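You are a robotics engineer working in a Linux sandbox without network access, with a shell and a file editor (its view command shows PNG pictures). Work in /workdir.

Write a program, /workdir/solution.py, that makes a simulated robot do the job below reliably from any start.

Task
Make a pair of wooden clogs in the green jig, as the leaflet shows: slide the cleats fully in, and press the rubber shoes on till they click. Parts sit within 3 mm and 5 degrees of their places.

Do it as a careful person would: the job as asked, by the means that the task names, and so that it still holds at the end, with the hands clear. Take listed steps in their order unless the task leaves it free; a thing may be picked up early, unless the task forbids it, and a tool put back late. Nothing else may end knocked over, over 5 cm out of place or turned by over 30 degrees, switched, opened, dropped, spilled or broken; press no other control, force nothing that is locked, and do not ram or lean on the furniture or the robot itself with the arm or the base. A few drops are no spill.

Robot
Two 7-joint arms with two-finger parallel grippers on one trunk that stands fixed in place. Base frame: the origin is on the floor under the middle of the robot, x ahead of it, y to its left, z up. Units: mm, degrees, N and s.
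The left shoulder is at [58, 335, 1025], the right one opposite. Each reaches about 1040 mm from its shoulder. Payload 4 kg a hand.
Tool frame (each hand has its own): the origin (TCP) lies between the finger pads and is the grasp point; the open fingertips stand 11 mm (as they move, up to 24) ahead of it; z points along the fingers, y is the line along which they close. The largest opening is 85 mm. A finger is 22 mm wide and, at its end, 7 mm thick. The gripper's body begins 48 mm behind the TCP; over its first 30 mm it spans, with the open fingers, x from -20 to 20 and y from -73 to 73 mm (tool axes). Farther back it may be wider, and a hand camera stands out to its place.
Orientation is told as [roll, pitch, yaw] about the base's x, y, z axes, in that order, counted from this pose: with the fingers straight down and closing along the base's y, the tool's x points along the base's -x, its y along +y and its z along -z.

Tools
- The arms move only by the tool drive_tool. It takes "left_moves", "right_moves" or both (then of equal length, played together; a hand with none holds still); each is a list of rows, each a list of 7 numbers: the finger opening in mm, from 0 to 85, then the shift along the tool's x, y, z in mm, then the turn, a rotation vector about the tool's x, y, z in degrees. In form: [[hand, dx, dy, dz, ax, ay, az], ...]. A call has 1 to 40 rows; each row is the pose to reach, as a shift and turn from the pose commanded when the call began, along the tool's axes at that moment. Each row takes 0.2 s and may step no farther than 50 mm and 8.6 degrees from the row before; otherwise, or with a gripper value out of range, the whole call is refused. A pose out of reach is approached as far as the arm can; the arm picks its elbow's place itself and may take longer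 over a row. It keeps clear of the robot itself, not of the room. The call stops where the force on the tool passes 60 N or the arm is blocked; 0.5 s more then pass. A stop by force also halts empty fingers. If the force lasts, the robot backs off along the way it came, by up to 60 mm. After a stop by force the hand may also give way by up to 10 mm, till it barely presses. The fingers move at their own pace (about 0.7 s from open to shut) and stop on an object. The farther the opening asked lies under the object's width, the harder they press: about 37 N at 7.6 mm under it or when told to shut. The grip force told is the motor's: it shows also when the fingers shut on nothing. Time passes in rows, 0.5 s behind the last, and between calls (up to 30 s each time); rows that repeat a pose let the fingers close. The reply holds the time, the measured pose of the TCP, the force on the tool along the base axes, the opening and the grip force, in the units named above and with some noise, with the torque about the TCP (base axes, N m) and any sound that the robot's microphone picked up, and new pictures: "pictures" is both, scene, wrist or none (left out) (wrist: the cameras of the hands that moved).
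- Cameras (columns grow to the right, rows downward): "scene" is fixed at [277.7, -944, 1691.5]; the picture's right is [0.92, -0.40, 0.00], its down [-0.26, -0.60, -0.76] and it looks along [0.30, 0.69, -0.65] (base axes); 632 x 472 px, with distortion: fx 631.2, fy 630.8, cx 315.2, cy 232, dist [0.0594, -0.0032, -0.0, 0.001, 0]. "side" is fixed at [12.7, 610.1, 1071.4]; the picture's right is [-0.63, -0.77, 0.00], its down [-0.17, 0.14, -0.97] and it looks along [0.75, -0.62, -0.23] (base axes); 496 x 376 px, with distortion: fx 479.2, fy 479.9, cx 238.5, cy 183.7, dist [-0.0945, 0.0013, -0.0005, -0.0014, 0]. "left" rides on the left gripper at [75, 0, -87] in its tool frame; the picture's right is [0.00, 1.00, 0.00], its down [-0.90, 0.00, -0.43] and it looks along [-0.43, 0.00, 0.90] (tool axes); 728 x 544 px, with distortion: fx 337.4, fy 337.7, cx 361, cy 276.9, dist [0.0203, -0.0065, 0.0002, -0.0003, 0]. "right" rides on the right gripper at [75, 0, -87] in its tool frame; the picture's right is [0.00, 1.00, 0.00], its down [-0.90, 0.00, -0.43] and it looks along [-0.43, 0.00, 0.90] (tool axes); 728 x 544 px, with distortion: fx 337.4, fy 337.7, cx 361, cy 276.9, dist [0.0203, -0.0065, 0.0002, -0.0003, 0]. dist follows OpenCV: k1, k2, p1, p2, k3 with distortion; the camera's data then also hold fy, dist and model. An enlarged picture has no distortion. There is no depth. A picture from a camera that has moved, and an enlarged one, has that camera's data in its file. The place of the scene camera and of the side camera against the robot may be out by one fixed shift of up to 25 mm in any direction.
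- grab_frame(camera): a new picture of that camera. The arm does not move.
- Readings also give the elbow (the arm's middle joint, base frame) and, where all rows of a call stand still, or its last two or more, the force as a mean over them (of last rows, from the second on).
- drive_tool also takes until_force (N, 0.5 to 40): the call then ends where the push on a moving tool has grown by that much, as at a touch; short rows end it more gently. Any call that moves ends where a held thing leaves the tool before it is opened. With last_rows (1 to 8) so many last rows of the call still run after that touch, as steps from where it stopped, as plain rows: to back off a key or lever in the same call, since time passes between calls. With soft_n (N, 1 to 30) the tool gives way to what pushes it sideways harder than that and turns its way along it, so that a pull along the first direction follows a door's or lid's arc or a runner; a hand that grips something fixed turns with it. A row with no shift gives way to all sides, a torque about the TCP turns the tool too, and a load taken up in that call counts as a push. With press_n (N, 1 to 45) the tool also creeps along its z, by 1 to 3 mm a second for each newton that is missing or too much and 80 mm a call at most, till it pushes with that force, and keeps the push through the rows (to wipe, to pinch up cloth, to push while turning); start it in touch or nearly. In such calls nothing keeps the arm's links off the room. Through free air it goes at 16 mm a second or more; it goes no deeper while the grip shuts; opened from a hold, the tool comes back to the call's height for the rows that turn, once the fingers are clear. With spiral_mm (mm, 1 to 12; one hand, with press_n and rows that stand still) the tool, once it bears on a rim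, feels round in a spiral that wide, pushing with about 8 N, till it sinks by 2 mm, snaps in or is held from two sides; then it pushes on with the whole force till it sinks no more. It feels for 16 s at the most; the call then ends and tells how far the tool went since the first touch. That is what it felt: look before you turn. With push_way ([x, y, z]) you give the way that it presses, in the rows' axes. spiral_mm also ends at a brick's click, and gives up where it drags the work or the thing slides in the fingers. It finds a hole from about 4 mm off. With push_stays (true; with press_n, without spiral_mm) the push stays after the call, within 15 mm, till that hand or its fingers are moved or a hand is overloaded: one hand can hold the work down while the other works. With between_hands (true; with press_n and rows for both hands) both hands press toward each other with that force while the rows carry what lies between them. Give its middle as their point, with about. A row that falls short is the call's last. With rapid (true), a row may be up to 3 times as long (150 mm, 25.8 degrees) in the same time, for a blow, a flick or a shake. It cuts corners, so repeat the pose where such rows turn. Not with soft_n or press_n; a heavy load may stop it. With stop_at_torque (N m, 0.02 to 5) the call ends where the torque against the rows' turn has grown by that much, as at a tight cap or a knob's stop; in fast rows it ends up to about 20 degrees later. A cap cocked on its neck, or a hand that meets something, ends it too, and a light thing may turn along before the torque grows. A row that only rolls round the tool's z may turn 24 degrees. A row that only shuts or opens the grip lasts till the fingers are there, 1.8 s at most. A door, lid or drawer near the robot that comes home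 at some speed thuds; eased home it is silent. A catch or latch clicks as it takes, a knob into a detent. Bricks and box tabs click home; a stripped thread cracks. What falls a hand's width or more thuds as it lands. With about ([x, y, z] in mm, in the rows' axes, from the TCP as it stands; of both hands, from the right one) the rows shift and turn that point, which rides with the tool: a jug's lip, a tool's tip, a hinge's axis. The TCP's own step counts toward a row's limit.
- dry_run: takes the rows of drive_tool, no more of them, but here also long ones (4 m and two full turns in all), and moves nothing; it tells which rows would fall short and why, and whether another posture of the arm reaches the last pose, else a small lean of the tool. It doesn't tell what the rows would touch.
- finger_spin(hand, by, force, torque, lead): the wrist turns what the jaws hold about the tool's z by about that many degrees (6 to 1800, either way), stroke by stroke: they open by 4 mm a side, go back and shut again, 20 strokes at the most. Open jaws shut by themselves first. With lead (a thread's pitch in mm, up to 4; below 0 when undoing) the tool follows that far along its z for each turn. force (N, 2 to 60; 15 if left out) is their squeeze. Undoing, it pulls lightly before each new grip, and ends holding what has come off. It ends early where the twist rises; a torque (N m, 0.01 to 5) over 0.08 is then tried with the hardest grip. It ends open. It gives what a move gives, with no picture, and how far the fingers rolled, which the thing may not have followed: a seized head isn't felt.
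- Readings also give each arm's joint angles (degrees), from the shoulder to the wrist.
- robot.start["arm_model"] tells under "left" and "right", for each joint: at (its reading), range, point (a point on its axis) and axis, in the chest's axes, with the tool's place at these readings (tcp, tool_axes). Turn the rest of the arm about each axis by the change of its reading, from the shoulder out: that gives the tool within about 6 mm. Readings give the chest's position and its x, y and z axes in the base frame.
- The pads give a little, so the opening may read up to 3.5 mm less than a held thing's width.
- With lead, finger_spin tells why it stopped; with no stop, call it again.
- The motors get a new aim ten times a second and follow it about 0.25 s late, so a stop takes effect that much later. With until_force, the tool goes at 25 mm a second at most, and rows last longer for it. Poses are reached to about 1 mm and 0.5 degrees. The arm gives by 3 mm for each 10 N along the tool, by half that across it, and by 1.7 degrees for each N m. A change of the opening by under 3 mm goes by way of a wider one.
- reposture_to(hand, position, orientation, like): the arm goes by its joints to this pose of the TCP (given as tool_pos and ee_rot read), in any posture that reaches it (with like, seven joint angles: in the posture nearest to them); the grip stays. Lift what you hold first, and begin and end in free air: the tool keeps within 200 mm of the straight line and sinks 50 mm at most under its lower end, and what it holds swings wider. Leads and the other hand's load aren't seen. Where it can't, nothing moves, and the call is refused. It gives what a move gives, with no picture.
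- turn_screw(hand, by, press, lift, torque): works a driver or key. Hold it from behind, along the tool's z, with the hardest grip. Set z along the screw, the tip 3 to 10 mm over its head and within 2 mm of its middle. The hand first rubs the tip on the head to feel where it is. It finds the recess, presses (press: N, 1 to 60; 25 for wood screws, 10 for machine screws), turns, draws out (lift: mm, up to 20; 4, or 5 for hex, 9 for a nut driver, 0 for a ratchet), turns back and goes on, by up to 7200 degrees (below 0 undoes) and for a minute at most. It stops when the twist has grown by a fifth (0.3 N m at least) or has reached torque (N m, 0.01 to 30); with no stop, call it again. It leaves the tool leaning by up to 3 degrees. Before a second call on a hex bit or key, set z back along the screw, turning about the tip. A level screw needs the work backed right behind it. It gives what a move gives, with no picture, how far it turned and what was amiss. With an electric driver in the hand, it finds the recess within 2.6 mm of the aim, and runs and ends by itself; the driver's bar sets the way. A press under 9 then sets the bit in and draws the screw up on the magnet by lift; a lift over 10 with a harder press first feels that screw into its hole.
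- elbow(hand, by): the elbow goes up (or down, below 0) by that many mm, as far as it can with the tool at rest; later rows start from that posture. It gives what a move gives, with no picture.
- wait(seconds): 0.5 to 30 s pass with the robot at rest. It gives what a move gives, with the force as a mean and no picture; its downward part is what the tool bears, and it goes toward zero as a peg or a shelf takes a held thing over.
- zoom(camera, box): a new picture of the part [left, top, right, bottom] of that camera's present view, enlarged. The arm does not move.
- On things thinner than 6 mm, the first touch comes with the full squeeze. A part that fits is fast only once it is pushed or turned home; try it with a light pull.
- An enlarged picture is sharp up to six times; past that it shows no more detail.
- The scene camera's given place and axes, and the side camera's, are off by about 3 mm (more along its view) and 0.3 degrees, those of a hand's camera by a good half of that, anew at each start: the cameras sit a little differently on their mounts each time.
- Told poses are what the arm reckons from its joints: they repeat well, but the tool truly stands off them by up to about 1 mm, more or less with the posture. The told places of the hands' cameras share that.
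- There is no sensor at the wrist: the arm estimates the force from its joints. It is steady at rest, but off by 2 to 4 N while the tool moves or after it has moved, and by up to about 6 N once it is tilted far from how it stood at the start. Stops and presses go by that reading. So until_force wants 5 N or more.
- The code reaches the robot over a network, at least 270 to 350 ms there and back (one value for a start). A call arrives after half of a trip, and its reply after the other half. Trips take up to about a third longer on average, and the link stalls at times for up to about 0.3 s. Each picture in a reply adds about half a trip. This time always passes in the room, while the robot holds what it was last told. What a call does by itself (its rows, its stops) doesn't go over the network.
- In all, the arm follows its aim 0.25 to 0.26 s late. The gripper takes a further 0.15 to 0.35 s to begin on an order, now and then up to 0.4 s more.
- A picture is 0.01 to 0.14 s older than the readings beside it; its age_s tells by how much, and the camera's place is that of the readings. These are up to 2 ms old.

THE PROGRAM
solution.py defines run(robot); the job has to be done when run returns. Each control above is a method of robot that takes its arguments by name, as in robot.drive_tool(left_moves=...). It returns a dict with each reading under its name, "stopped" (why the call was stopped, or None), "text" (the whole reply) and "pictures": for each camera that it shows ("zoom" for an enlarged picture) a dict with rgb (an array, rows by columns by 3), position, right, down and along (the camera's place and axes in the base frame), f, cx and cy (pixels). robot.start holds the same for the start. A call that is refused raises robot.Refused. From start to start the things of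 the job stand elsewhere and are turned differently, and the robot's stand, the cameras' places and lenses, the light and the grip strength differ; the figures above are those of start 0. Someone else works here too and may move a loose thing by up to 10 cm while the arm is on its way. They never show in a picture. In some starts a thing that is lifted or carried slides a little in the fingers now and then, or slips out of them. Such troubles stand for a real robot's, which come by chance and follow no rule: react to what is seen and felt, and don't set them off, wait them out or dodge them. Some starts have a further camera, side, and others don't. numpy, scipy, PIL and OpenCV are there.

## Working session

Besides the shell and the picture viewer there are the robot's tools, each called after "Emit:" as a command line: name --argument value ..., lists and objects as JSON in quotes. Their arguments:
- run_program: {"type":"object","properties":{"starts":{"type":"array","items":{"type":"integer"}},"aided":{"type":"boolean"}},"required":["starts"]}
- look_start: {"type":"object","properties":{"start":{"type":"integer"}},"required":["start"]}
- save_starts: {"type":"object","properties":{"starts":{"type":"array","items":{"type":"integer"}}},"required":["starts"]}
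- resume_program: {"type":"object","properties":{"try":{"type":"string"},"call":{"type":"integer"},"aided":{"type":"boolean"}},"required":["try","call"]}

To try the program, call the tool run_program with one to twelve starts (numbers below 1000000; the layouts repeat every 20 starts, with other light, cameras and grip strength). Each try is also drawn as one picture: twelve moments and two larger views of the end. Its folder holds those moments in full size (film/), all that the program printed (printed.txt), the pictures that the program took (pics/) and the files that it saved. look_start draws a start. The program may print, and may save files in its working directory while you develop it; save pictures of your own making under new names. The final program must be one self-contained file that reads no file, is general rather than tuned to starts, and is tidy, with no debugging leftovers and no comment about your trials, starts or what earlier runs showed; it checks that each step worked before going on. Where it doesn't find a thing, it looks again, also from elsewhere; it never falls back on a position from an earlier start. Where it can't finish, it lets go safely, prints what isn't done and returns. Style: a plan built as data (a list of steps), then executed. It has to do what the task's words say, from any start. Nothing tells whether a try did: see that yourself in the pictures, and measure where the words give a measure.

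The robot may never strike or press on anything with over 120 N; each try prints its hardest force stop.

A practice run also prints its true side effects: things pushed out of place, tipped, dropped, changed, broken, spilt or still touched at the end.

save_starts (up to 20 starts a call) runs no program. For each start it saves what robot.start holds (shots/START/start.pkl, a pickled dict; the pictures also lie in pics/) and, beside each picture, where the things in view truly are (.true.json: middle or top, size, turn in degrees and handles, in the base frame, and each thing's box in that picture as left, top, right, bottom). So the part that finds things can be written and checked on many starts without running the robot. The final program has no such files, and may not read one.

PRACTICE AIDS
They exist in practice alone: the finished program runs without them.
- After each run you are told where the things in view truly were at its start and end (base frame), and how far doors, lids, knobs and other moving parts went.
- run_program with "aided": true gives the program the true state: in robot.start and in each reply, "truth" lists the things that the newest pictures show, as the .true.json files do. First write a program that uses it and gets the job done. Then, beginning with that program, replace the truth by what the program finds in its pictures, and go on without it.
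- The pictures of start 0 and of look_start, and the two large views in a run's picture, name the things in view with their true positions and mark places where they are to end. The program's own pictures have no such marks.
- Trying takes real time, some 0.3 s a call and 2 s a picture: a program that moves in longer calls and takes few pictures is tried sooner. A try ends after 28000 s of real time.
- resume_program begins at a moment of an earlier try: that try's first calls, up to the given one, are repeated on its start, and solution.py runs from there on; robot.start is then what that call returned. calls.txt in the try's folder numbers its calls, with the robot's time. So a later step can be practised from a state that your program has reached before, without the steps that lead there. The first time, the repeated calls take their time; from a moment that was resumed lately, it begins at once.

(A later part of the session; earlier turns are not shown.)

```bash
            poses = [shift(*target) @ turn(X * sway) @ leaning(lean) @ shift(z=-distance)
                     for lean in range(least_lean, 56, 5)]
            hand.travel(self.lifted(hand.aim), next(filter(hand.can_take, poses), poses[-1]), rest=2, slack=FREE)
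            views.append(hand.look(enlarged))
        return views

    def survey(self, kind):
        """The poses of this side's loose parts of a kind, however they lie, and the solids of all else."""
        bench, parts, others = self.bench, [], []
        wanted = sum(step[:2] == (kind, self.hand.side) and step not in bench.fitted for step in PLAN)
        self.hand.grip = FULLY_OPEN
        for ahead, outward in SEARCH_SPOTS:
            centre = apply(bench.jig, (ahead, self.hand.out * outward, 0))
            views = self.views_of(centre + 20 * Z, 280)
            if (ahead, outward) == SEARCH_SPOTS[0]:
                bench.track_jig(views[1], [])
            for other in (SOLES, CLEATS, SHOES):
                if other is not kind:
                    for pose in find_lying(views, other.shape, other.likeness, centre, 220, bench.solids() + others, 3):
                        others += placed(pose, other.shape.solids)
            known = bench.solids() + others + [solid for part in parts for solid in placed(part, kind.shape.solids)]
            rough = find_lying(views, kind.shape, kind.likeness, centre, 220, known, 5)
            for v in views: show(v, [(kind.shape, p, known, -0.3) for p in rough], 'survey', 1)  # debug
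            for middle in [(pose @ kind.shape.middle)[:3, 3] for pose in filter(self.is_own, rough)]:
                close = self.views_of(middle, 150, enlarged=True)
                for part in find_lying(close, kind.shape, kind.likeness, np.r_[middle[:2], centre[2]],
                                       kind.shape.half.max() + 15, known, 2):
                    parts.append(level(part) if tilt(part) < 3.5 else part)
                    for v in close: show(v, [(kind.shape, part, known, -0.3)], 'close', 1)  # debug
                    known += placed(part, kind.shape.solids)
            if len(parts) >= wanted:
                break
        return sorted(parts, key=lambda part: gap(part, bench.jig)[0]), bench.solids() + others + self.snag

    def observe(self, step, resting=False):
        """Measures the held part, the jig and the part that it goes on, all in one picture."""
        hand, bench, shape = self.hand, self.bench, step.kind.shape
        view, base = hand.look(), bench.base(step)

        def in_hand(pitches, spread):
            slides = around(hand.pose @ hand.load @ shape.middle, (0, -4, 4, -8, 8), [0], (0, -3, 4, -8), [0], pitches, [0])
            return best_fit(view, shape, [pose @ inv(shape.middle) for pose in slides], (3, 0.5, 3, 0.3, spread, 0.3),
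                            0.8, margin=-1.2, reaches=(7, 5, 3, 2, 2, 1.5))

        # A part slides in the fingers more readily than it turns in them, and a small turn is hard to see.
        held = in_hand([0], 0.05)
        log('  in hand', to_step(inv(hand.pose @ hand.load) @ held.pose), round(held.support, 2), held.count)
        if not held.good(0.7):
            turned = in_hand(range(-24, 25, 6), 0.5)
            log('  turned?', to_step(inv(hand.pose @ hand.load) @ turned.pose), round(turned.support, 2), turned.count)
            held = turned if turned.support > held.support + 0.2 else held
        if not held.good(0.55):
            show(view, [(shape, held.pose, [], -1.2)], 'badhold')
            raise Trouble(f"the {step.kind.name} does not sit well in the fingers")
        solids = placed(held.pose, shape.solids)
        bench.track_jig(view, solids)
        if base:
            under = bench.measure(view, base, bench.jig @ level(bench.fitted[base]), solids, (1, 1, 0.3, 0.1, 0.1, 0.5))
            if under.good():
                bench.fitted[base] = inv(bench.jig) @ under.pose
        if resting:
            held = fit([view], shape, at_height(held.pose, bench.place(step)[2, 3]), (1, 0.5, 0.03, 0.3, 0.3, 0.3),
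                       margin=-1.2, reaches=(3, 2, 1.5))
            log('  resting', to_step(inv(hand.pose @ hand.load) @ held.pose), round(held.support, 2), held.count)
        hand.load = inv(hand.pose) @ held.pose
        show(view, [(shape, held.pose, [], -1.2), *bench.shown], 'observe')

    # ---- taking and leaving parts

    def lifted(self, tool):
        return at_height(tool, max(tool[2, 3], self.bench.over_table(SAFE_HEIGHT)))

    def park(self):
        """Takes the hand to where it is clear of the work and overlooks its parts board."""
        hand = self.hand
        goal = shift(*self.bench.jig[:3, 3] + (-125, hand.out * 290, 255)) @ leaning(25)
        if max(gap(hand.aim, goal)) > 5:
            hand.travel(self.lifted(hand.aim), goal, rest=2)

    def reachable_holds(self, step, part):
        return [hold for hold in working_holds(step.kind, part)
                if all(self.hand.can_take(pose @ hold.grip) for pose in (hold.part, self.bench.place(step)))]

    def fetch(self, step):
        """Takes a part from the board, looking again on the way in case it has been moved."""
        hand, kind = self.hand, step.kind
        self.park()
        hand.grip = min(FULLY_OPEN, kind.width + 24)
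        seen = self.detect(kind, np.r_[hand.pose[:2, 3] + (100, 0), self.bench.over_table(BOARD_TOP)], 240)
        for height in (130, 45, 45, 45):
            holds = self.reachable_holds(step, seen[0]) if seen else []
            if not holds:
                break
            hold = holds[0]
            hand.travel(shift(z=height) @ hold.part @ hold.grip, rest=2)
            seen = sorted((facing(part, hold.part) for part in self.detect(kind, hold.part[:3, 3], 160)),
                          key=lambda part: gap(part, hold.part)[0])
            if seen and height < 50 and max(gap(seen[0], hold.part)) < 8:
                self.source = seen[0]
                return self.take(kind, hold._replace(part=seen[0]))
        raise Trouble(f"no {kind.name} stands ready on the board")

    def take(self, kind, hold):
        """Comes down on a part from just above and closes on it."""
        hand, goal, self.span = self.hand, hold.part @ hold.grip, hold.width
        hand.move(shift(*22 * way_out(goal)) @ goal, goal, pace=5, until_force=8)
        if (hand.pose - goal)[:3, 3] @ way_out(goal) > 4:
            self.snag = placed(hand.pose @ shift(z=fingertip(hand.opening)),
                               [box(-6, 6, j * hand.opening / 2, j * (hand.opening / 2 + 7), 0, 3) for j in (-1, 1)])
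            raise Trouble(f"the fingers met something on their way to the {kind.name}")
        hand.set_grip(0)
        log('take', hand.opening, hold.width, to_step(inv(goal) @ hand.pose), 'lean', round(tilt(goal @ CAMERA_AHEAD)))
        if abs(hand.opening - hold.width) > 3.5:
            raise Trouble(f"the fingers missed the {kind.name}")
        # The pads centre the part and square it up; only its place in their plane is left.
        hand.load = from_step(to_step(inv(hand.pose) @ goal) * (1, 0, 1, 0, 1, 0)) @ inv(hold.grip)
        self.snag = []
        if self.spare is None:
            self.spare = at_height(level(hold.part), self.bench.over_table(BOARD_TOP))

    def way_to(self, hold):
        """The tool's poses on the way down to a hold, from a safe height to just above it."""
        goal = hold.part @ hold.grip
        above = shift(*45 * way_out(goal)) @ goal
        return [self.lifted(above), above]

    def reach_for(self, kind, hold):
        self.hand.grip = min(FULLY_OPEN, hold.width + FINGER_ROOM)
        self.hand.travel(self.lifted(self.hand.aim), *self.way_to(hold), rest=2)
        self.take(kind, hold)

    def lift_out(self, hold):
        self.source = hold.part
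        self.hand.travel(*self.way_to(hold)[::-1], pace=15)

    def carry(self, kind, goal):
        """Lifts the held part and brings it over the goal."""
        now, low = self.hand.aim @ self.hand.load, self.bench.over_table(kind.carry_height)
        high = max(now[2, 3], low)
        self.hand.bring(at_height(now, high), at_height(goal, high), at_height(goal, low), pace=25, rest=2)

    def set_down(self, pose):
        hand = self.hand
        hand.travel(self.lifted(hand.aim), *self.way_to(Hold(pose, inv(hand.load), self.span)), pace=25)
        hand.move(shift(z=15) @ pose @ inv(hand.load), shift(z=-8) @ pose @ inv(hand.load), pace=4, until_force=6)
        log('set down', to_step(inv(pose) @ hand.pose @ hand.load), hand.force)
        hand.relax()
        self.release()

    def release(self):
        hand = self.hand
        hand.set_grip(max(hand.opening, self.span) + 6.5)
        hand.travel(shift(*45 * way_out(hand.aim)) @ hand.aim, rest=2)

    def set_right(self, kind, part, obstacles, floor):
        """Moves a part to the spare spot, turning it as far upright as the hand can. Returns whether it could."""
        hand, own = self.hand, placed(part, kind.shape.solids)
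        holds = [hold for hold in any_holds(kind.shape, part)
                 if hand.can_take(part @ hold.grip) and has_room(hold, obstacles + own, floor)]
        log('set right', len(holds), 'holds')
        for goal in resting_poses(kind, self.spare) if self.spare is not None else ():
            if inside(samples(placed(goal, kind.shape.solids), most=20), obstacles, 8).any():
                continue
            fitting = (hold for hold in holds if hand.can_take(goal @ hold.grip)
                       and has_room(hold._replace(part=goal), obstacles, self.spare[2, 3] + 1))
            hold = next(fitting, None)
            if hold and hand.can_follow([*self.way_to(hold), part @ hold.grip, *self.way_to(hold)[::-1],
                                         *self.way_to(hold._replace(part=goal)), goal @ hold.grip]):
                log('plan', 'pick z', (part @ hold.grip)[:3, 2], 'y', (part @ hold.grip)[:3, 1], 'width', hold.width, 'put z', (goal @ hold.grip)[:3, 2], 'top', goal[:3, 2], goal[:3, 3])
                self.reach_for(kind, hold)
                self.lift_out(hold)
                self.set_down(goal)
                return True
        return False

    def retrieve(self, step):
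        """After a mishap, finds a hold for the step. Parts that cannot be taken as they lie are set right first."""
        bench, kind = self.bench, step.kind
        for _ in range(6):
            parts, solids = self.survey(kind)
            usable = []
            for part in parts:
                holds = self.reachable_holds(step, part)
                if holds and bench.is_caught(step, part):
                    return holds[0]
                obstacles = solids + [solid for other in parts if other is not part
                                      for solid in placed(other, kind.shape.solids)]
                floor = min(samples(placed(part, kind.shape.solids))[:, 2].min(), bench.over_table(BOARD_TOP))
                holds = [hold for hold in holds if tilt(part) < 35 and has_room(hold, obstacles, floor)]
                log('retrieve', to_step(part), round(tilt(part)), len(holds), 'floor', round(floor, 1))
                usable += holds
                if not holds and self.set_right(kind, part, obstacles, floor):
                    break
            else:
                if usable:
                    return usable[0]
                break
        raise Trouble(f"no {kind.name} is in sight that the hand can take")

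    # ---- the three operations, each begun with the part in the fingers

    def near(self, step, x=0.0, y=0.0, z=0.0):
        """The pose this far ahead, outward and above a part's place."""
        return self.bench.place(step) @ shift(x, self.hand.out * y, z)

    def offset(self, step):
        """How far the held part is ahead, outward and above its place."""
        return np.array(self.bench.offset(step, self.hand.pose @ self.hand.load)[:3])

    def push(self, step, goal, **options):
        """Aims the held part at this far outward of its place. Returns how far outward it then is."""
        hand = self.hand
        aimed = self.bench.offset(step, hand.aim @ hand.load)[1]
        hand.nudge(self.bench.place(step)[:3, 1] * hand.out * (goal - aimed), **options)
        log('push', goal, self.offset(step), hand.force)
        return self.offset(step)[1]

    def offer_sole(self, step, bias):
        """Lowers the sole beside the tall centre stops, to just over the low ones."""
        self.carry(SOLES, self.near(step, 0, 2))
        self.observe(step)
        self.hand.bring(self.near(step, bias, 2, 27), self.near(step, bias, 2, 14), pace=5, until_force=8)
        self.hand.settle_on(self.near(step, bias, 2, 14), (0.35, 1, 1, 0.5, 0.5, 0.4))

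    def lay_sole(self, step):
        """Eases the sole up to the centre stops and sets it down."""
        self.push(step, -0.5)
        self.hand.nudge(-17 * Z, pace=3, until_force=8)
        log('down', self.offset(step), self.hand.force)
        self.hand.relax()
        if self.offset(step)[2] > 3:
            raise Miss("the sole rests on a stop")

    def offer_cleat(self, step, bias):
        """Sets the cleat on the runway, lines it up with the groove, and starts it into it."""
        hand = self.hand
        self.carry(CLEATS, self.near(step, 0, 75))
        self.observe(step)
        hand.bring(self.near(step, bias, 74, 3.5), pace=6)
        hand.settle_on(self.near(step, bias, 74, 3.5), (0.6, 1, 1, 0.4, 0.6, 0.4))
        hand.nudge(-6.5 * Z, pace=2)
        log('down', self.offset(step), hand.force)
        hand.move(at_height(hand.aim, hand.pose[2, 3] - 1))
        self.observe(step, resting=True)
        hand.settle_on(self.near(step, bias, 74), (0.3, 1.2, FREE, FREE, FREE, 0.6))
        log('ready', self.offset(step), hand.force)
        # The jig stands loose, so the pushes are kept short and light: a cleat that lags has jammed.
        if not all(self.push(step, goal, pace=4) < goal + 3 for goal in (65, 57)):
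            self.push(step, 76, pace=5)
            raise Miss("the cleat does not enter its groove")

    def slide_cleat(self, step):
        """Slides the cleat up to the centre stop, and leaves a light push on it for letting go."""
        near_stop = any(self.push(step, 4, pace=4, until_force=6) < 8 for _ in range(3))
        if not (near_stop and any(self.push(step, goal, pace=3) < 1.0 for goal in (-4, -6, -8))):
            self.push(step, 76, pace=5)
            raise Miss("the cleat jams in its groove")
        self.hand.move(self.hand.pose @ shift(y=2 * self.hand.out))

    def offer_shoe(self, step, bias):
        """Lines the shoe up just over its cleat."""
        self.carry(SHOES, self.near(step, -22))
        self.observe(step)
        self.hand.bring(self.near(step, bias, 0, 18), self.near(step, bias, 0, 11), pace=8)
        self.hand.settle_on(self.near(step, bias, 0, 11), (0.4, 0.4, 1, 0.6, 0.6, 0.5))
        log('ready', self.offset(step), self.hand.force)

    def press_shoe(self, step):
        """Presses the shoe down, harder and harder, until it clicks."""
        hand = self.hand
        hand.clicked = False
        hand.nudge(-(self.offset(step)[2] + 2) * Z, pace=2)
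        log('press', self.offset(step), hand.force, hand.clicked)
        for _ in range(4):
            # The aim gives way sideways, so that the push stays upright.
            hand.nudge(np.r_[0.5 * hand.force[:2] - 1.5 * self.bench.jig[:2, 0], -7], pace=2)
            log('press', self.offset(step), hand.force, hand.clicked)
            if hand.clicked or self.offset(step)[2] > SHOE_DEPTH - 2.5:
                break
        seated = hand.clicked or self.offset(step)[2] < 1.5
        hand.relax()
        if not seated:
            raise Miss("the shoe does not go over its cleat")

    # ---- a whole step

    def check(self, step, slack):
        """Sees whether the part that was just let go sits in its place."""
        bench, view = self.bench, self.hand.look()
        bench.track_jig(view, placed(bench.place(step), step.kind.shape.solids))
        part = bench.measure(view, step, bench.place(step))
        show(view, bench.shown, 'check')
        if not (part.good(0.6) and bench.accept(step, part.pose, slack)):
            raise Trouble(f"the {step.kind.name} does not sit in its place")

    def let_go(self):
        """Leaves the hand empty and open, and whatever it held where it came from."""
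        if self.hand.load is not None:
            self.set_down(self.source)
        elif self.hand.grip == 0:
            self.release()

    def do(self, step):
        """Carries a step out, trying again after each trouble."""
        hand, bench, trouble, misses, seatings = self.hand, self.bench, None, 0, 0
        for _ in range(ATTEMPTS):
            try:
                if isinstance(trouble, JigLost):
                    self.find_jig([] if hand.load is None else placed(hand.load, step.kind.shape.solids))
                elif trouble and not (isinstance(trouble, Miss) and misses % 3):
                    self.let_go()
                caught = False
                if not trouble:
                    self.fetch(step)
                elif hand.load is None:
                    hold = self.retrieve(step)
                    caught = bench.is_caught(step, hold.part)
                    if caught and seatings and bench.accept(step, hold.part, slack(seatings)):
                        return
                    self.reach_for(step.kind, hold)
                    if not caught:
                        self.lift_out(hold)
                if not caught:
                    step.offer(self, step, BIASES[misses % len(BIASES)])
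                step.seat(self, step)
                seatings += 1
                self.release()
                return self.check(step, slack(seatings))
            except Trouble as error:
                trouble, misses = error, misses + isinstance(error, Miss)
                print(f"{describe(step)}: {trouble}")
                log('TROUBLE', trouble)
        raise trouble


def slack(seatings):
    """How far short of its place a part may read. One that has been pushed home again and again is given more."""
    return min(0.8 + 0.6 * seatings, 2.5)


# ---------------------------------------------------------------- the plan

LAY = Fitter.offer_sole, Fitter.lay_sole
SLIDE = Fitter.offer_cleat, Fitter.slide_cleat
PRESS = Fitter.offer_shoe, Fitter.press_shoe

PLAN = [
    Step(SOLES, "right", 0, *LAY),
    Step(SOLES, "left", 0, *LAY),
    Step(CLEATS, "left", -1, *SLIDE),
    Step(CLEATS, "left", 1, *SLIDE),
    Step(CLEATS, "right", -1, *SLIDE),
    Step(CLEATS, "right", 1, *SLIDE),
    Step(SHOES, "right", -1, *PRESS),
    Step(SHOES, "right", 1, *PRESS),
    Step(SHOES, "left", -1, *PRESS),
    Step(SHOES, "left", 1, *PRESS),
]


def describe(step):
    return " ".join(filter(None, (step.side, ("near", "", "far")[step.row + 1], step.kind.name)))


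def prepare(fitters):
    """Turns the hands into their working posture; each then finds the jig for itself."""
    for fitter in fitters:
        fitter.hand.face_camera_ahead()
        fitter.hand.travel(shift(550, fitter.hand.out * 300, 1000) @ leaning(25))
    for fitter in fitters:
        fitter.find_jig()
        fitter.park()


def run(robot):
    bench = Bench()
    fitters = {side: Fitter(robot, side, bench) for side in OUTWARD}
    try:
        prepare(fitters.values())
        for step in PLAN:
            fitters[step.side].do(step)
            fitters[step.side].park()
    except (Trouble, robot.Refused) as trouble:
        print(f"Giving up: {trouble}")
        for fitter in fitters.values() if bench.jig is not None else ():
            with suppress(Trouble, robot.Refused):
                fitter.let_go()
                fitter.park()
    undone = [describe(step) for step in PLAN if step not in bench.fitted]
    print("Not done: " + ", ".join(undone) if undone else "Both clogs are finished.")
EOF
sed -i 's/^from functools import lru_cache/from contextlib import suppress\nfrom functools import lru_cache/' src/a_geom.py
cat > src/z_debug.py <<'EOF'


import pickle
from PIL import Image
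np.set_printoptions(precision=2, suppress=True, linewidth=200)
_n = [0, 0]
def log(*a): print(f'[{_n[1]}]', *a, flush=True)
def show(view, items, name, scale=2):
    im = cv2.resize(view.image.astype(np.uint8), None, fx=scale, fy=scale, interpolation=cv2.INTER_CUBIC)
    for shape, pose, *rest in items:
        P, uv, n = view.edge_points(shape, pose, *rest)
        if not len(P): continue
        off, found = view.nearest_edges(uv, n, 1.5)
        for u, ok in zip(uv, found & (abs(off) < .8)):
            cv2.circle(im, tuple(((u + .5) * scale - .5).round().astype(int)), 1, (0, 0, 255) if ok else (255, 0, 0), -1)
    _n[0] += 1
    Image.fromarray(im).save(f'v{_n[1]:03d}_{_n[0]:02d}_{name}.jpg', quality=88)
class Spy:
    def __init__(s, robot): s.Refused = robot.Refused; s.r = robot; s.start = robot.start; s.f = open('trace.txt', 'w'); s.truth = None
    def __getattr__(s, name):
        def call(**k):
            r = getattr(s.r, name)(**k); _n[1] += 1
            if r.get('truth'):
                odd = [(t['name'].split()[-1], t['centre'], t['yaw'], t['tilt']) for t in r['truth'] if t['name'].split()[-1] in ('sole', 'cleat', 'shoe')]
                if name == 'zoom' and odd != s.truth: log('TRUTH', odd); s.truth = odd
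            if name == 'dry_run': log('dry', r['text'][:300])
            if name == 'drive_tool':
                h = 'left' if 'left_moves' in k else 'right'
                extra = [l for l in r['text'].split('\n') if not l.startswith(('left_', 'right_', 'chest', 'time_s', 'truth')) and 'joints allow' not in l]
                print(_n[1], r['time_s'], h, len(k[h + '_moves']), r[h + '_tool_pos'], r[h + '_ee_rot'], 'F', r[h + '_wrist_force'], 'M', r[h + '_moment'], r[h + '_grip_width'], r[h + '_finger_force'], r[h + '_joint angles'], extra, file=s.f, flush=True)
                if extra and not all('as much as was asked' in e for e in extra): log('NOTE', extra)
            return r
        return call
_look = Hand.look
def look(self, enlarged=False):
    v = _look(self, enlarged)
    pickle.dump(dict(camera=v.camera, gripper=v.gripper, pose=self.pose, opening=self.opening, side=self.side, focal=v.focal, centre=v.centre, dist=v.distortion, table=v.table, load=self.load,
                     jig=_fitters[0].bench.jig, fitted={PLAN.index(s): p for s, p in _fitters[0].bench.fitted.items()}), open(f'c{_n[1]:03d}.pkl', 'wb'))
    return v
Hand.look = look
RESUME = None
_do, _prepare, _fitters = Fitter.do, prepare, []
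def do(self, step):
    if step in self.bench.fitted: return
    log('=====', describe(step))
    pickle.dump(dict(jig=self.bench.jig, hands={f.hand.side: {k: getattr(f.hand, k) for k in ('table', 'mount', 'aim', 'grip')} for f in _fitters},
                     fitters={f.hand.side: dict(source=f.source, spare=f.spare) for f in _fitters},
                     fitted={PLAN.index(s): p for s, p in self.bench.fitted.items()}, start={k: _start[0][k] for k in ('arm_model', 'chest axes', 'chest position')}), open(f's{_n[1]:03d}.pkl', 'wb'))
    _do(self, step)
def prepare(fitters):
    _fitters.extend(fitters)
    if not RESUME: return _prepare(fitters)
    for f in fitters:
        f.bench.jig, f.bench.fitted = RESUME['jig'], {PLAN[i]: p for i, p in RESUME['fitted'].items()}
        vars(f.hand).update(RESUME['hands'][f.hand.side]); vars(f).update(RESUME['fitters'][f.hand.side])
Fitter.do = do
_run = run
_start = []
def run(robot):
    spy = Spy(robot)
    if RESUME:
        spy.start = {**RESUME['start'], **spy.start}; _n[1] = RESUME['call']
    _start.append(spy.start)
    _run(spy)
EOF
python3 - <<'EOF'
s=open('dev.py').read()
s=s.replace("v=View(pic,d['camera'],d['gripper']);","v=View(pic,d['camera'],d['gripper'],d.get('table'));")
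s+='''
def log(*a): print('   .',*a) if os.environ.get('V') else None
def show(*a): pass
'''
open('dev.py','w').write(s)
EOF
./build.sh && echo built
```

```text
built
```

```bash
cd /workdir && ls && wc -l src/*.py && cat build.sh && cat src/a_geom.py
```

```text
body.py
build.sh
dev.py
dims.py
exp
kin.py
lib0.py
mkstate.py
mont.py
pics
runs
shots
solution.py
src
src_v1
src_v2
start0
summ.py
t1.py
t10.py
t11.py
t12.py
t13.py
t2.py
t3.py
t4.py
t5.py
t6.py
t7.py
t8.py
t9.py
vis0.py
  262 src/a_geom.py
  285 src/b_vision.py
  154 src/c_hand.py
  156 src/d_bench.py
  457 src/e_fitter.py
   64 src/z_debug.py
 1378 total
#!/bin/sh
# usage: [EXP=exp/file.py] build.sh [state.pkl]
cd /workdir; cat src/[a-y]_*.py $EXP src/z_debug.py > solution.py
if [ -n "$1" ]; then python3 - "$1" <<'PY' >> solution.py
import sys,pickle,base64,os
d=pickle.load(open(sys.argv[1],'rb')); d['call']=int(os.path.basename(sys.argv[1])[1:-4])
print("import base64\nRESUME = pickle.loads(base64.b64decode(%r))"%base64.b64encode(pickle.dumps(d)))
PY
fi
python3 -c "import solution"
"""Assembles a pair of clogs in the green jig: soles in, cleats slid home, rubber shoes pressed on.

Everything is located by fitting 3-D edge models to the pictures of the hand cameras. The hands
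work with the camera on the far side and lean toward the robot, so that a held part and its place
show in one picture. Poses are 4x4 matrices; units are mm, degrees and N.
"""
from collections import namedtuple
from contextlib import suppress
from functools import lru_cache
from itertools import product

import cv2
import numpy as np
from scipy.spatial.transform import Rotation

X, Y, Z = np.eye(3)
inv = np.linalg.inv


# ---------------------------------------------------------------- poses

def shift(x=0.0, y=0.0, z=0.0):
    pose = np.eye(4)
    pose[:3, 3] = x, y, z
    return pose


def turn(rotvec):
    pose = np.eye(4)
    pose[:3, :3] = Rotation.from_rotvec(rotvec, degrees=True).as_matrix()
    return pose


def from_step(step):
    """The pose for a shift and a rotation vector."""
    return shift(*step[:3]) @ turn(step[3:])


def to_step(pose):
    return np.r_[pose[:3, 3], Rotation.from_matrix(pose[:3, :3]).as_rotvec(degrees=True)]


def apply(pose, points):
    return np.asarray(points, float) @ pose[:3, :3].T + pose[:3, 3]


def level(pose):
    """The pose with its tilt taken out."""
    return shift(*pose[:3, 3]) @ turn(Z * np.degrees(np.arctan2(pose[1, 0], pose[0, 0])))


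def tilt(pose):
    return np.degrees(np.arccos(np.clip(pose[2, 2], -1, 1)))


def frame(origin, y, z):
    """The pose with this y axis whose z axis comes nearest to the given way."""
    pose = shift(*origin)
    x = unit(np.cross(y, z))
    pose[:3, :3] = np.c_[x, y, np.cross(x, y)]
    return pose


def at_height(pose, z):
    return shift(z=z - pose[2, 3]) @ pose


def gap(a, b):
    """The distance and the angle between two poses."""
    step = to_step(inv(a) @ b)
    return np.linalg.norm(step[:3]), np.linalg.norm(step[3:])


def between(a, b, share):
    pose = a @ turn(share * to_step(inv(a) @ b)[3:])
    pose[:3, 3] = a[:3, 3] + share * (b[:3, 3] - a[:3, 3])
    return pose


def around(pose, *choices):
    """The poses for every mix of the choices along and about its six axes, the nearest first."""
    return [pose @ from_step(step) for step in sorted(product(*choices), key=np.linalg.norm)]


def unit(vectors):
    return vectors / np.maximum(np.linalg.norm(vectors, axis=-1, keepdims=True), 1e-9)


def dot(a, b):
    return (a * b).sum(-1)


# ---------------------------------------------------------------- shapes

def box(x0, x1, y0, y1, z0, z1):
    """A solid, as its pose and half sizes."""
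    low, high = np.array([x0, y0, z0], float), np.array([x1, y1, z1], float)
    return shift(*(low + high) / 2), abs(high - low) / 2


def placed(pose, solids):
    return [(pose @ middle, half) for middle, half in solids]


def inside(points, solids, margin=0.0):
    """Which points lie in one of the solids, grown by the margin."""
    mask = np.zeros(points.shape[:-1], bool)
    for pose, half in solids:
        mask |= (abs((points - pose[:3, 3]) @ pose[:3, :3]) < half + margin).all(-1)
    return mask


def grid(*steps):
    return np.stack(np.meshgrid(*steps, indexing="ij"), -1)


def samples(solids, spacing=5.0, most=7):
    """Points that fill the solids."""
    points = []
    for pose, half in solids:
        counts = np.minimum(np.ceil(2 * half / spacing).astype(int) + 1, most)
        points.append(apply(pose, grid(*map(np.linspace, -half, half, counts)).reshape(-1, 3)))
    return np.concatenate(points)


def rectangle(x0, x1, y0, y1):
    (x0, x1), (y0, y1) = sorted((x0, x1)), sorted((y0, y1))
    return [(x0, y0), (x1, y0), (x1, y1), (x0, y1)]


def rim(outline, z, upper=90, lower=0, faint=False):
    """The edges of a counter-clockwise outline, between faces whose normals rise by these angles."""
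    edges = []
    for a, b in zip(outline, [*outline[1:], outline[0]]):
        out = unit(np.array([b[1] - a[1], a[0] - b[0], 0.0]))
        normals = [out * np.cos(rise) + Z * np.sin(rise) for rise in np.radians([upper, lower])]
        edges.append((np.r_[a, z], np.r_[b, z], *normals, faint))
    return edges


def corners(x, y, z0, z1):
    """The upright edges of a block with these half sizes."""
    return [(np.array([i * x, j * y, z0]), np.array([i * x, j * y, z1]), i * X, j * Y, False)
            for i, j in product((-1, 1), repeat=2)]


class Shape:
    """Points along the edges of a thing, the solids that it is made of, and the box round them all."""

    def __init__(self, edges, solids, spacing=2.5):
        rows = []
        for a, b, first, second, faint in edges:
            length = np.linalg.norm(b - a)
            inset = min(0.5, 2.0 / length)
            for k in np.linspace(inset, 1 - inset, max(1, round(length / spacing) - 1)):
                rows.append((a + k * (b - a), (b - a) / length, first, second, faint))
        self.points, self.ways, self.first, self.second, self.faint = map(np.array, zip(*rows))
        self.solids = solids
        filling = samples(solids) if solids else self.points
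        self.middle, self.half = box(*np.c_[filling.min(0), filling.max(0)].ravel())


# The jig's frame lies on the table under its middle; x runs along the soles, y along the cleats.
PLATE_TOP, RUNWAY_TOP, END_STOP_TOP, CENTRE_STOP_TOP = 24.0, 34.0, 32.0, 46.0
NEST_Y, GROOVE_X = 47.6, 46.0
# A part's frame lies under its middle; the fingers close along its y.
SOLE_HEIGHT, GROOVE_FLOOR, CLEAT_HEIGHT, SHOE_HEIGHT = 16.0, 10.0, 32.0, 13.0


def jig_shape():
    blocks = [(-104.9, 104.9, -129.9, 129.9, 0, PLATE_TOP)]
    for i in (-1, 1):
        x = i * GROOVE_X
        blocks.append((x - 14.85, x + 14.85, -11.85, 11.85, PLATE_TOP, CENTRE_STOP_TOP))
        for j in (-1, 1):
            y = j * NEST_Y
            blocks.append((x - 15.85, x + 15.85, j * 83.4, j * 128.0, PLATE_TOP, RUNWAY_TOP))
            blocks.append((i * 85.9, i * 100.8, y - 19.85, y + 19.85, PLATE_TOP, END_STOP_TOP))
    edges = [edge for block in blocks for edge in rim(rectangle(*block[:4]), block[5])]
    return Shape(edges, [box(*block) for block in blocks], spacing=4.0)


def sole_shape():
    arc = [(62.1 + 23 * np.cos(a), 12.1 + 23 * np.sin(a)) for a in np.radians(range(0, 91, 15))]
    end = [(51.9, -35.1), *[(x, -y) for x, y in arc[::-1]], *arc, (51.9, 35.1)]
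    half = [(40.1, -35.1), (40.1, 35.1), (30, 35.1), (13.3, 27.85), (-13.3, 27.85), (-30, 35.1)]
    outlines = [end, [(-x, -y) for x, y in end], half + [(-x, -y) for x, y in half]]
    solids = [box(-76, 76, -27.8, 27.8, 0, SOLE_HEIGHT), box(-85, 85, -15, 15, 0, SOLE_HEIGHT),
              box(24, 69, -35, 35, 0, SOLE_HEIGHT), box(-69, -24, -35, 35, 0, SOLE_HEIGHT)]
    return Shape([edge for outline in outlines for edge in rim(outline, SOLE_HEIGHT)], solids)


def cleat_shape():
    edges = (rim(rectangle(-8, 8, -35, 35), CLEAT_HEIGHT - 1.5, 45, 0)
             + rim(rectangle(-6.5, 6.5, -33.5, 33.5), CLEAT_HEIGHT, 90, 45, faint=True)
             + rim(rectangle(-8, 8, -35, 35), 6.5, 0, -90, faint=True)[1::2]
             + rim(rectangle(-7.8, 7.8, -33, 33), 0.3, 0, -90)[1::2]
             + corners(8, 35, 7.5, CLEAT_HEIGHT - 1.5))
    return Shape(edges, [box(-8, 8, -35, 35, 0, CLEAT_HEIGHT)], spacing=2.0)


def shoe_shape():
    outline = rectangle(-10.55, 10.55, -37.65, 37.65)
    hollow = rim(rectangle(-8.2, 8.2, -35.2, 35.2), 1.0, -90, -90, faint=True)
    edges = rim(outline, SHOE_HEIGHT) + rim(outline, 0.2, 0, -90) + corners(10.6, 37.7, 0, SHOE_HEIGHT) + hollow
    return Shape(edges, [box(-11, 11, -38, 38, 0, SHOE_HEIGHT)], spacing=2.0)


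JIG, SOLE, CLEAT, SHOE = jig_shape(), sole_shape(), cleat_shape(), shoe_shape()


# ---------------------------------------------------------------- the gripper, in the tool frame

FULLY_OPEN, FINGER_ROOM = 85.0, 13.0
CAMERA_MOUNT = np.array([[0, -0.9029, -0.4299, 75.0], [1, 0, 0, 0],
                         [0, -0.4299, 0.9029, -87.0], [0, 0, 0, 1]])


def fingertip(opening):
    """How far the fingertips stand ahead of the TCP: they swing forward as they close."""
    sine = 0.643 - (FULLY_OPEN - opening) / 114.3
    return 11.0 + 57.15 * (np.sqrt(1 - sine * sine) - 0.766)


def link(a, b, width, thickness):
    """A bar between two points (y, z) of the fingers' plane."""
    (y0, z0), (y1, z1) = a, b
    pose = shift(0, (y0 + y1) / 2, (z0 + z1) / 2) @ turn(X * np.degrees(np.arctan2(y0 - y1, z1 - z0)))
    return pose, np.array([width, thickness, np.hypot(y1 - y0, z1 - z0) + thickness]) / 2


def gripper_solids(opening):
    inner, tip = opening / 2, fingertip(opening)
    finger = [box(-11, 11, inner, inner + 7.5, tip - 38, tip),
              box(-8, 8, inner + 7, inner + 14, tip - 45, tip - 12),
              link((inner + 8, tip - 44), (inner + 25, tip - 50), 17, 12),
              link((inner + 7, tip - 45), (12.7, -78), 39, 12),
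              link((inner + 25, tip - 50), (inner * 0.6 + 38, -88), 27, 12)]
    return finger + placed(turn(Z * 180), finger) + [box(-37, 37, -22, 22, -140, -61)]


@lru_cache
def hand_points(width):
    """Points that fill the gripper, camera and wrist, as the fingers close on a thing of this width."""
    behind = [box(-37, 37, -37, 37, -140, -78), box(30, 105, -25, 25, -200, -72), box(-45, 45, -45, 45, -310, -140)]
    return samples(gripper_solids(min(width + FINGER_ROOM, FULLY_OPEN)) + gripper_solids(width + 3) + behind)


def pads_shape():
    """The edges of the open finger pads that the hand camera sees."""
    inner, tip = FULLY_OPEN / 2, fingertip(FULLY_OPEN)
    edges = []
    for j in (-1, 1):
        lines = [((-6, inner, tip), (6, inner, tip), -j * Y, Z),
                 ((-11, inner, tip - 32), (-11, inner, tip - 6), -j * Y, -X),
                 ((9.6, inner - 0.5, tip - 1.5), (9.6, inner + 8, tip - 1.5), X, Z)]
        edges += [(np.multiply(a, (1, j, 1)), np.multiply(b, (1, j, 1)), *normals, False)
                  for a, b, *normals in lines]
    return Shape(edges, [], spacing=0.7)


PADS = pads_shape()
```

```bash
cd /workdir && cat src/b_vision.py
```

```text
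# ---------------------------------------------------------------- pictures

def hidden(points, eye, solids, margin):
    """Which points have a solid, grown by the margin, between them and the eye."""
    mask = np.zeros(len(points), bool)
    for pose, half in solids:
        start = (points - pose[:3, 3]) @ pose[:3, :3]
        way = (eye - pose[:3, 3]) @ pose[:3, :3] - start
        way[abs(way) < 1e-9] = 1e-9
        a, b = (-half - margin - start) / way, (half + margin - start) / way
        mask |= np.maximum(np.minimum(a, b).max(1), 0) < np.minimum(np.maximum(a, b).min(1), 1)
    return mask


class Fit(namedtuple("Fit", "pose support count evidence")):
    """A fitted pose, the share of its visible edge points that the pictures bear out, their number,
    and by how many those for it outnumber those against it."""

    def good(self, support=0.65, count=25):
        return self.support >= support and self.count >= count


class View:
    """A picture of a hand camera, with the camera's pose, the gripper that stands in its way, and the
    colour of the bare table, which tells its colour cast."""

    def __init__(self, picture, camera, gripper, table):
        self.image = picture["rgb"].astype(np.float32)
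        self.camera, self.eye, self.gripper, self.table = camera, camera[:3, 3], gripper, table
        self.focal = np.array([picture["f"], picture.get("fy", picture["f"])])
        self.centre = np.array([picture["cx"], picture["cy"]])
        self.distortion = picture.get("dist", np.zeros(5))
        self.size = np.array(self.image.shape[1::-1])
        self.brightness = np.median(self.image[:self.size[1] // 2, :, 1])

    def project(self, points):
        local = (points - self.eye) @ self.camera[:3, :3]
        x, y = np.moveaxis(local[..., :2] / np.maximum(local[..., 2:], 1.0), -1, 0).clip(-2, 2)
        k1, k2, p1, p2, k3 = self.distortion
        r2 = x * x + y * y
        radial = 1 + r2 * (k1 + r2 * (k2 + r2 * k3))
        bent = [x * radial + 2 * p1 * x * y + p2 * (r2 + 2 * x * x),
                y * radial + 2 * p2 * x * y + p1 * (r2 + 2 * y * y)]
        return np.stack(bent, -1) * self.focal + self.centre

    def colours(self, pixels):
        """The colours at a grid of pixel positions."""
        pixels = pixels.astype(np.float32)
        return cv2.remap(self.image, pixels[..., 0], pixels[..., 1], cv2.INTER_CUBIC,
                         borderMode=cv2.BORDER_REPLICATE).clip(0, 255)

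    def in_frame(self, pixels):
        return ((pixels > 4) & (pixels < self.size - 5)).all(-1)

    def shows(self, points, solids=(), margin=1.5):
        return self.in_frame(self.project(points)) & ~hidden(points, self.eye, [*self.gripper, *solids], margin)

    def edge_points(self, shape, pose, solids=(), margin=1.5):
        """The visible edge points of a shape: their numbers, their pixels, and the edges' normals there."""
        points = apply(pose, shape.points)
        sight = unit(self.eye - points) @ pose[:3, :3]
        facing = np.sort([dot(shape.first, sight), dot(shape.second, sight)], axis=0)
        near = np.linalg.norm(self.eye - points, axis=1) < 0.55 * self.focal[0]
        # An edge is left out where the one beside it would blur into it.
        clear = np.where(shape.second[:, 2] < -0.5, facing[1] > 0.15, facing[1] > 0) & (near | ~shape.faint)
        keep = np.flatnonzero(clear)
        keep = keep[self.shows(points[keep], solids, margin)]
        if len(shape.solids) > 1:
            keep = keep[~hidden(points[keep], self.eye, placed(pose, shape.solids), -0.4)]
        pixels = self.project(points[keep])
        along = unit(self.project(points[keep] + 0.2 * shape.ways[keep] @ pose[:3, :3].T) - pixels)
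        return keep, pixels, along[:, ::-1] * (1, -1)

    def nearest_edges(self, pixels, normals, reach):
        """How far along each normal the picture's edge lies, and whether there is one."""
        steps = np.arange(-reach - 1.5, reach + 1.6, 0.25)
        lines = pixels[:, None] + steps[:, None] * normals[:, None]
        along = normals[:, None, ::-1] * (1, -1)
        profile = sum(self.colours(lines + k * along) for k in (-2, -0.7, 0.7, 2)) / 4
        slope = np.linalg.norm(profile[:, 6:] - profile[:, :-6], axis=2)
        level = profile[:, 3:-3].mean(2)
        before, here, after = slope[:, :-2], slope[:, 1:-1], slope[:, 2:]
        steps = steps[4:-4]
        peaks = (here >= before) & (here > after) & (here > 3 + 0.03 * level[:, 1:-1])
        merit = peaks * np.sqrt(here) * np.exp(-(steps / reach) ** 2)
        rows, best = np.arange(len(pixels)), merit.argmax(1)
        a, b, c = before[rows, best], here[rows, best], after[rows, best]
        return steps[best] + 0.125 * np.clip((a - c) / np.minimum(a - 2 * b + c, -1e-6), -2, 2), merit.max(1) > 0

    def misfit(self, shape, pose, reach, solids, margin):
        """For each visible edge point: how a step of the pose moves it, how far off the picture's edge
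        lies, whether there is one, and whether its own edge runs along the shape's y."""
        keep, pixels, normals = self.edge_points(shape, pose, solids, margin)
        offsets, found = self.nearest_edges(pixels, normals, reach) if len(keep) else (np.zeros(0), keep > 0)
        slopes = [dot(self.project(apply(pose @ from_step(0.01 * step), shape.points[keep])) - pixels, normals) / 0.01
                  for step in np.eye(6)]
        return np.stack(slopes, 1), offsets, found, abs(shape.ways[keep, 1]) > 0.7

    def tints(self, colours):
        """Brightness against the picture's own, and redness and yellowness against the table's, on a log scale."""
        red, green, blue = np.moveaxis(np.log((colours + 8) / (self.table + 8)), -1, 0)
        return np.log((colours[..., 1] + 8) / (self.brightness + 8)), red - green, green - blue

    def plane(self, centre, radius, scale):
        """The picture laid on a level plane: its points, their colours, and which of them show."""
        steps = np.arange(-radius, radius + scale / 2, scale)
        points = grid(steps, steps, [0.0])[:, :, 0] + centre
        shown = self.shows(points.reshape(-1, 3), margin=2.5).reshape(points.shape[:2])
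        return points, self.colours(self.project(points)), shown

    def search(self, shape, height, centre, radius, likeness, most=4, scale=1.5):
        """Rough level poses of a shape near the centre, by its edges at this height and by its colour."""
        points, colours, shown = self.plane(centre + Z * height, radius, scale)
        smooth = cv2.GaussianBlur(np.log(colours + 25), (0, 0), 0.7)
        down, across = np.gradient(smooth, axis=(0, 1))
        edge = ((down + 1j * across) ** 2).sum(-1)
        edge *= shown * np.minimum(np.sqrt(abs(edge)) / 0.08, 1) / (abs(edge) + 1e-9)
        maps = [cv2.GaussianBlur(part.astype(np.float32), (0, 0), 0.8) for part in (edge.real, edge.imag)]
        like = (likeness(self, colours) * shown).astype(np.float32)
        chosen = (abs(shape.points[:, 2] - height) < 2) & ~shape.faint
        outline, ways = shape.points[chosen], shape.ways[chosen]
        span = np.linalg.norm(outline[:, :2], axis=1).max()
        half, yaws, scores = int(span / scale) + 2, np.arange(-90, 90, min(5.0, 250 / span)), []
        for yaw in yaws:
            cells = (apply(turn(Z * yaw), outline)[:, :2] / scale).round().astype(np.int32) + half
            normals = -(apply(turn(Z * yaw), ways) @ (1, 1j, 0)) ** 2
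            kernel, inside = np.zeros((2 * half + 1,) * 2, complex), np.zeros((2 * half + 1,) * 2, np.float32)
            np.add.at(kernel, tuple(cells.T), normals / len(cells))
            cv2.fillConvexPoly(inside, cv2.convexHull(cells[:, ::-1].copy()), 1.0)
            match = [cv2.filter2D(image, -1, weights.astype(np.float32), borderType=cv2.BORDER_CONSTANT)
                     for image, weights in zip([*maps, like], (kernel.real, kernel.imag, inside / inside.sum()))]
            scores.append((match[0] + match[1]) * match[2])
        scores, poses = np.array(scores), []
        while len(poses) < most and scores.max() > 0.1:
            k, i, j = np.unravel_index(scores.argmax(), scores.shape)
            poses.append(shift(*points[i, j] - Z * height) @ turn(Z * yaws[k]))
            scores[:, np.linalg.norm(points - points[i, j], axis=-1) < 12] = 0
        return poses


def fit(views, shape, start, spread, solids=(), margin=1.5, reaches=(7, 5, 3, 2, 1.5)):
    """Moves a shape onto the edges in the views. spread is how far off the start may be, by axis."""
    pose, stiffness = start, 1 / np.array(spread, float) ** 2
    for reach in reaches:
        misfits = [view.misfit(shape, pose, reach, solids, margin) for view in views]
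        slopes, offsets, found, lengthwise = map(np.concatenate, zip(*misfits))
        if len(found) < 6:
            return Fit(pose, 0.0, 0, 0)
        away, step = to_step(inv(start) @ pose), np.zeros(6)
        for scale in (0.6, 0.4, 0.25, 0.25):
            weighted = slopes.T * found / (1 + ((offsets - slopes @ step) / (scale * reach)) ** 2)
            step = np.linalg.solve(weighted @ slopes + np.diag(stiffness), weighted @ offsets - stiffness * away)
        pose = pose @ from_step(step)
    # The edges along y and the others count alike, however many there are of each.
    agree = found & (abs(offsets - slopes @ step) < 0.8)
    shares = [agree[group].mean() for group in (lengthwise, ~lengthwise) if group.sum() > 2]
    return Fit(pose, sum(shares) / 2, len(agree), 2 * agree.sum() - len(agree))


def best_fit(view, shape, starts, spread, enough, **options):
    """The best fit from these starts; one that stays at the first start is believed more readily."""
    best, best_merit = None, -1.0
    for start in starts:
        found = fit([view], shape, start, spread, **options)
        merit = found.support * found.good(0) - 0.1 * (max(gap(found.pose, starts[0])) > 1.8)
        if merit > best_merit:
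            best, best_merit = found, merit
        if best_merit >= enough:
            break
    return best


def coloured_points(views, likeness, centre, radius, solids):
    """The points over the table that have a kind's colour in every view that shows them."""
    steps = np.arange(-radius, radius, 3.0)
    points = grid(steps, steps, np.arange(2, 90, 3.0)).reshape(-1, 3) + centre
    alike = []
    for view in views:
        pixels = view.project(points)
        column, row = np.clip(pixels.round().astype(int), 0, view.size - 1).T
        alike.append(view.in_frame(pixels) & (likeness(view, cv2.blur(view.image, (3, 3))) > 0.5)[row, column])
    twice = np.sum(alike, axis=0) >= 2
    points, alike = points[twice], np.array(alike)[:, twice]
    shown = np.array([view.shows(points, solids) for view in views])
    return points[((alike & shown).sum(0) >= 2) & (alike | ~shown).all(0)]


def rods(points, shape, most):
    """The middles and ways of the rods of a shape's size that take in the most points."""
    _, _, reach = sizes = np.sort(shape.half) + 1

    def settle(seed):
        members = np.linalg.norm(points - seed, axis=1) < reach
        for _ in range(3):
            middle = points[members].mean(0)
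            offsets = points - middle
            way = np.linalg.eigh(offsets[members].T @ offsets[members])[1][:, 2]
            along = offsets @ way
            members = (abs(along) < reach) & (dot(offsets, offsets) - along ** 2 < sizes[:2] @ sizes[:2])
            if not members.any():
                break
        return middle, way, members

    for _ in range(most):
        if len(points) < 100:
            return
        middle, way, members = max(map(settle, points[::1 + len(points) // 120]), key=lambda rod: rod[2].sum())
        yield middle, way
        points = points[~members]


def find_lying(views, shape, likeness, centre, radius, solids, most):
    """The poses of a shape near the centre, however it lies, from views of it from several sides."""
    length = np.eye(3)[shape.half.argmax()]
    scale = 1.6 if views[0].focal[0] > 500 else 1.0

    def weigh(middle):
        pose = fit(views, shape, middle @ inv(shape.middle), (8, 8, 8, 15, 15, 15), solids, -0.3,
                   scale * np.array([9, 7, 5, 4, 3, 2])).pose
        # The views differ a little among themselves, so each may move the shape a little before it judges.
        fits = [fit([view], shape, pose, (0.7, 0.7, 0.7, 1, 1, 1), solids, -0.3, (2 * scale, 1.5 * scale, 1.5))
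                for view in views]
        count = sum(each.count for each in fits)
        return Fit(pose, sum(each.support * each.count for each in fits) / max(count, 1), count,
                   sum(each.evidence for each in fits))

    def best_roll(middle, rolls):
        return max((weigh(middle @ turn(length * roll)) for roll in rolls), key=lambda each: each.evidence)

    found, taken = [], list(solids)
    for origin, way in rods(coloured_points(views, likeness, centre, radius, solids), shape, most):
        rough = best_roll(frame(origin, way, Z) @ turn(Z * 90 * length[0]), range(-90, 90, 30))
        best = best_roll(rough.pose @ shape.middle, range(0, 360, 90))
        core = apply(best.pose @ shape.middle, np.outer((-0.6, 0, 0.6), length * shape.half))
        log('  lying', to_step(best.pose @ shape.middle)[:3], 'top', best.pose[:3, 2], round(best.support, 2), best.count, best.evidence, inside(core, taken).any())
        if best.good(0.68, 120) and not inside(core, taken).any():
            found.append(best.pose)
            taken += placed(best.pose, shape.solids)
    return found


def ramp(value, low, high):
    return np.clip((value - low) / (high - low), 0, 1)


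def jig_likeness(view, colours):
    red, green, blue = np.moveaxis(np.log(colours + 8), -1, 0)
    return ramp(green - red, -0.03, 0.03) * ramp(green - blue, 0.0, 0.08)


def sole_likeness(view, colours):
    light, red, yellow = view.tints(colours)
    return ramp(light, 0.15, 0.35) * ramp(red, 0.12, 0.06) * ramp(yellow, 0.17, 0.11)


def cleat_likeness(view, colours):
    _, red, yellow = view.tints(colours)
    return ramp(red + yellow, 0.33, 0.45)


def shoe_likeness(view, colours):
    light, red, yellow = view.tints(colours)
    return ramp(light, -0.15, -0.45) * ramp(red, -0.2, -0.13) * ramp(yellow, 0.05, -0.05)


def green_patches(view):
    """Where the jig would stand if it were one of the largest green patches, going by its size."""
    green = cv2.morphologyEx((jig_likeness(view, cv2.blur(view.image, (5, 5))) > 0.5).astype(np.uint8),
                             cv2.MORPH_OPEN, np.ones((5, 5), np.uint8))
    patches = cv2.findContours(green, cv2.RETR_EXTERNAL, cv2.CHAIN_APPROX_SIMPLE)[0]
    for patch in sorted(patches, key=cv2.contourArea, reverse=True)[:3]:
        pixels = cv2.convexHull(patch)[:, 0]
        rays = np.c_[(pixels - view.centre) / view.focal, np.ones(len(pixels))] @ view.camera[:3, :3].T
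        if len(rays) >= 4 and rays[:, 2].max() < -0.2:
            middle, sides, _ = cv2.minAreaRect((rays[:, :2] / -rays[:, 2:]).astype(np.float32))
            depth = np.sqrt(4 * JIG.half[:2].prod() / np.prod(sides))
            yield view.eye + depth * np.r_[middle, -1] - Z * PLATE_TOP


def table_colour(view, jig):
    """The colour of the strip of bare table before the jig."""
    _, colours, shown = view.plane(jig[:3, 3] - X * 135, 120, 4.0)
    return np.median(colours[27:34][shown[27:34]], axis=0)
```

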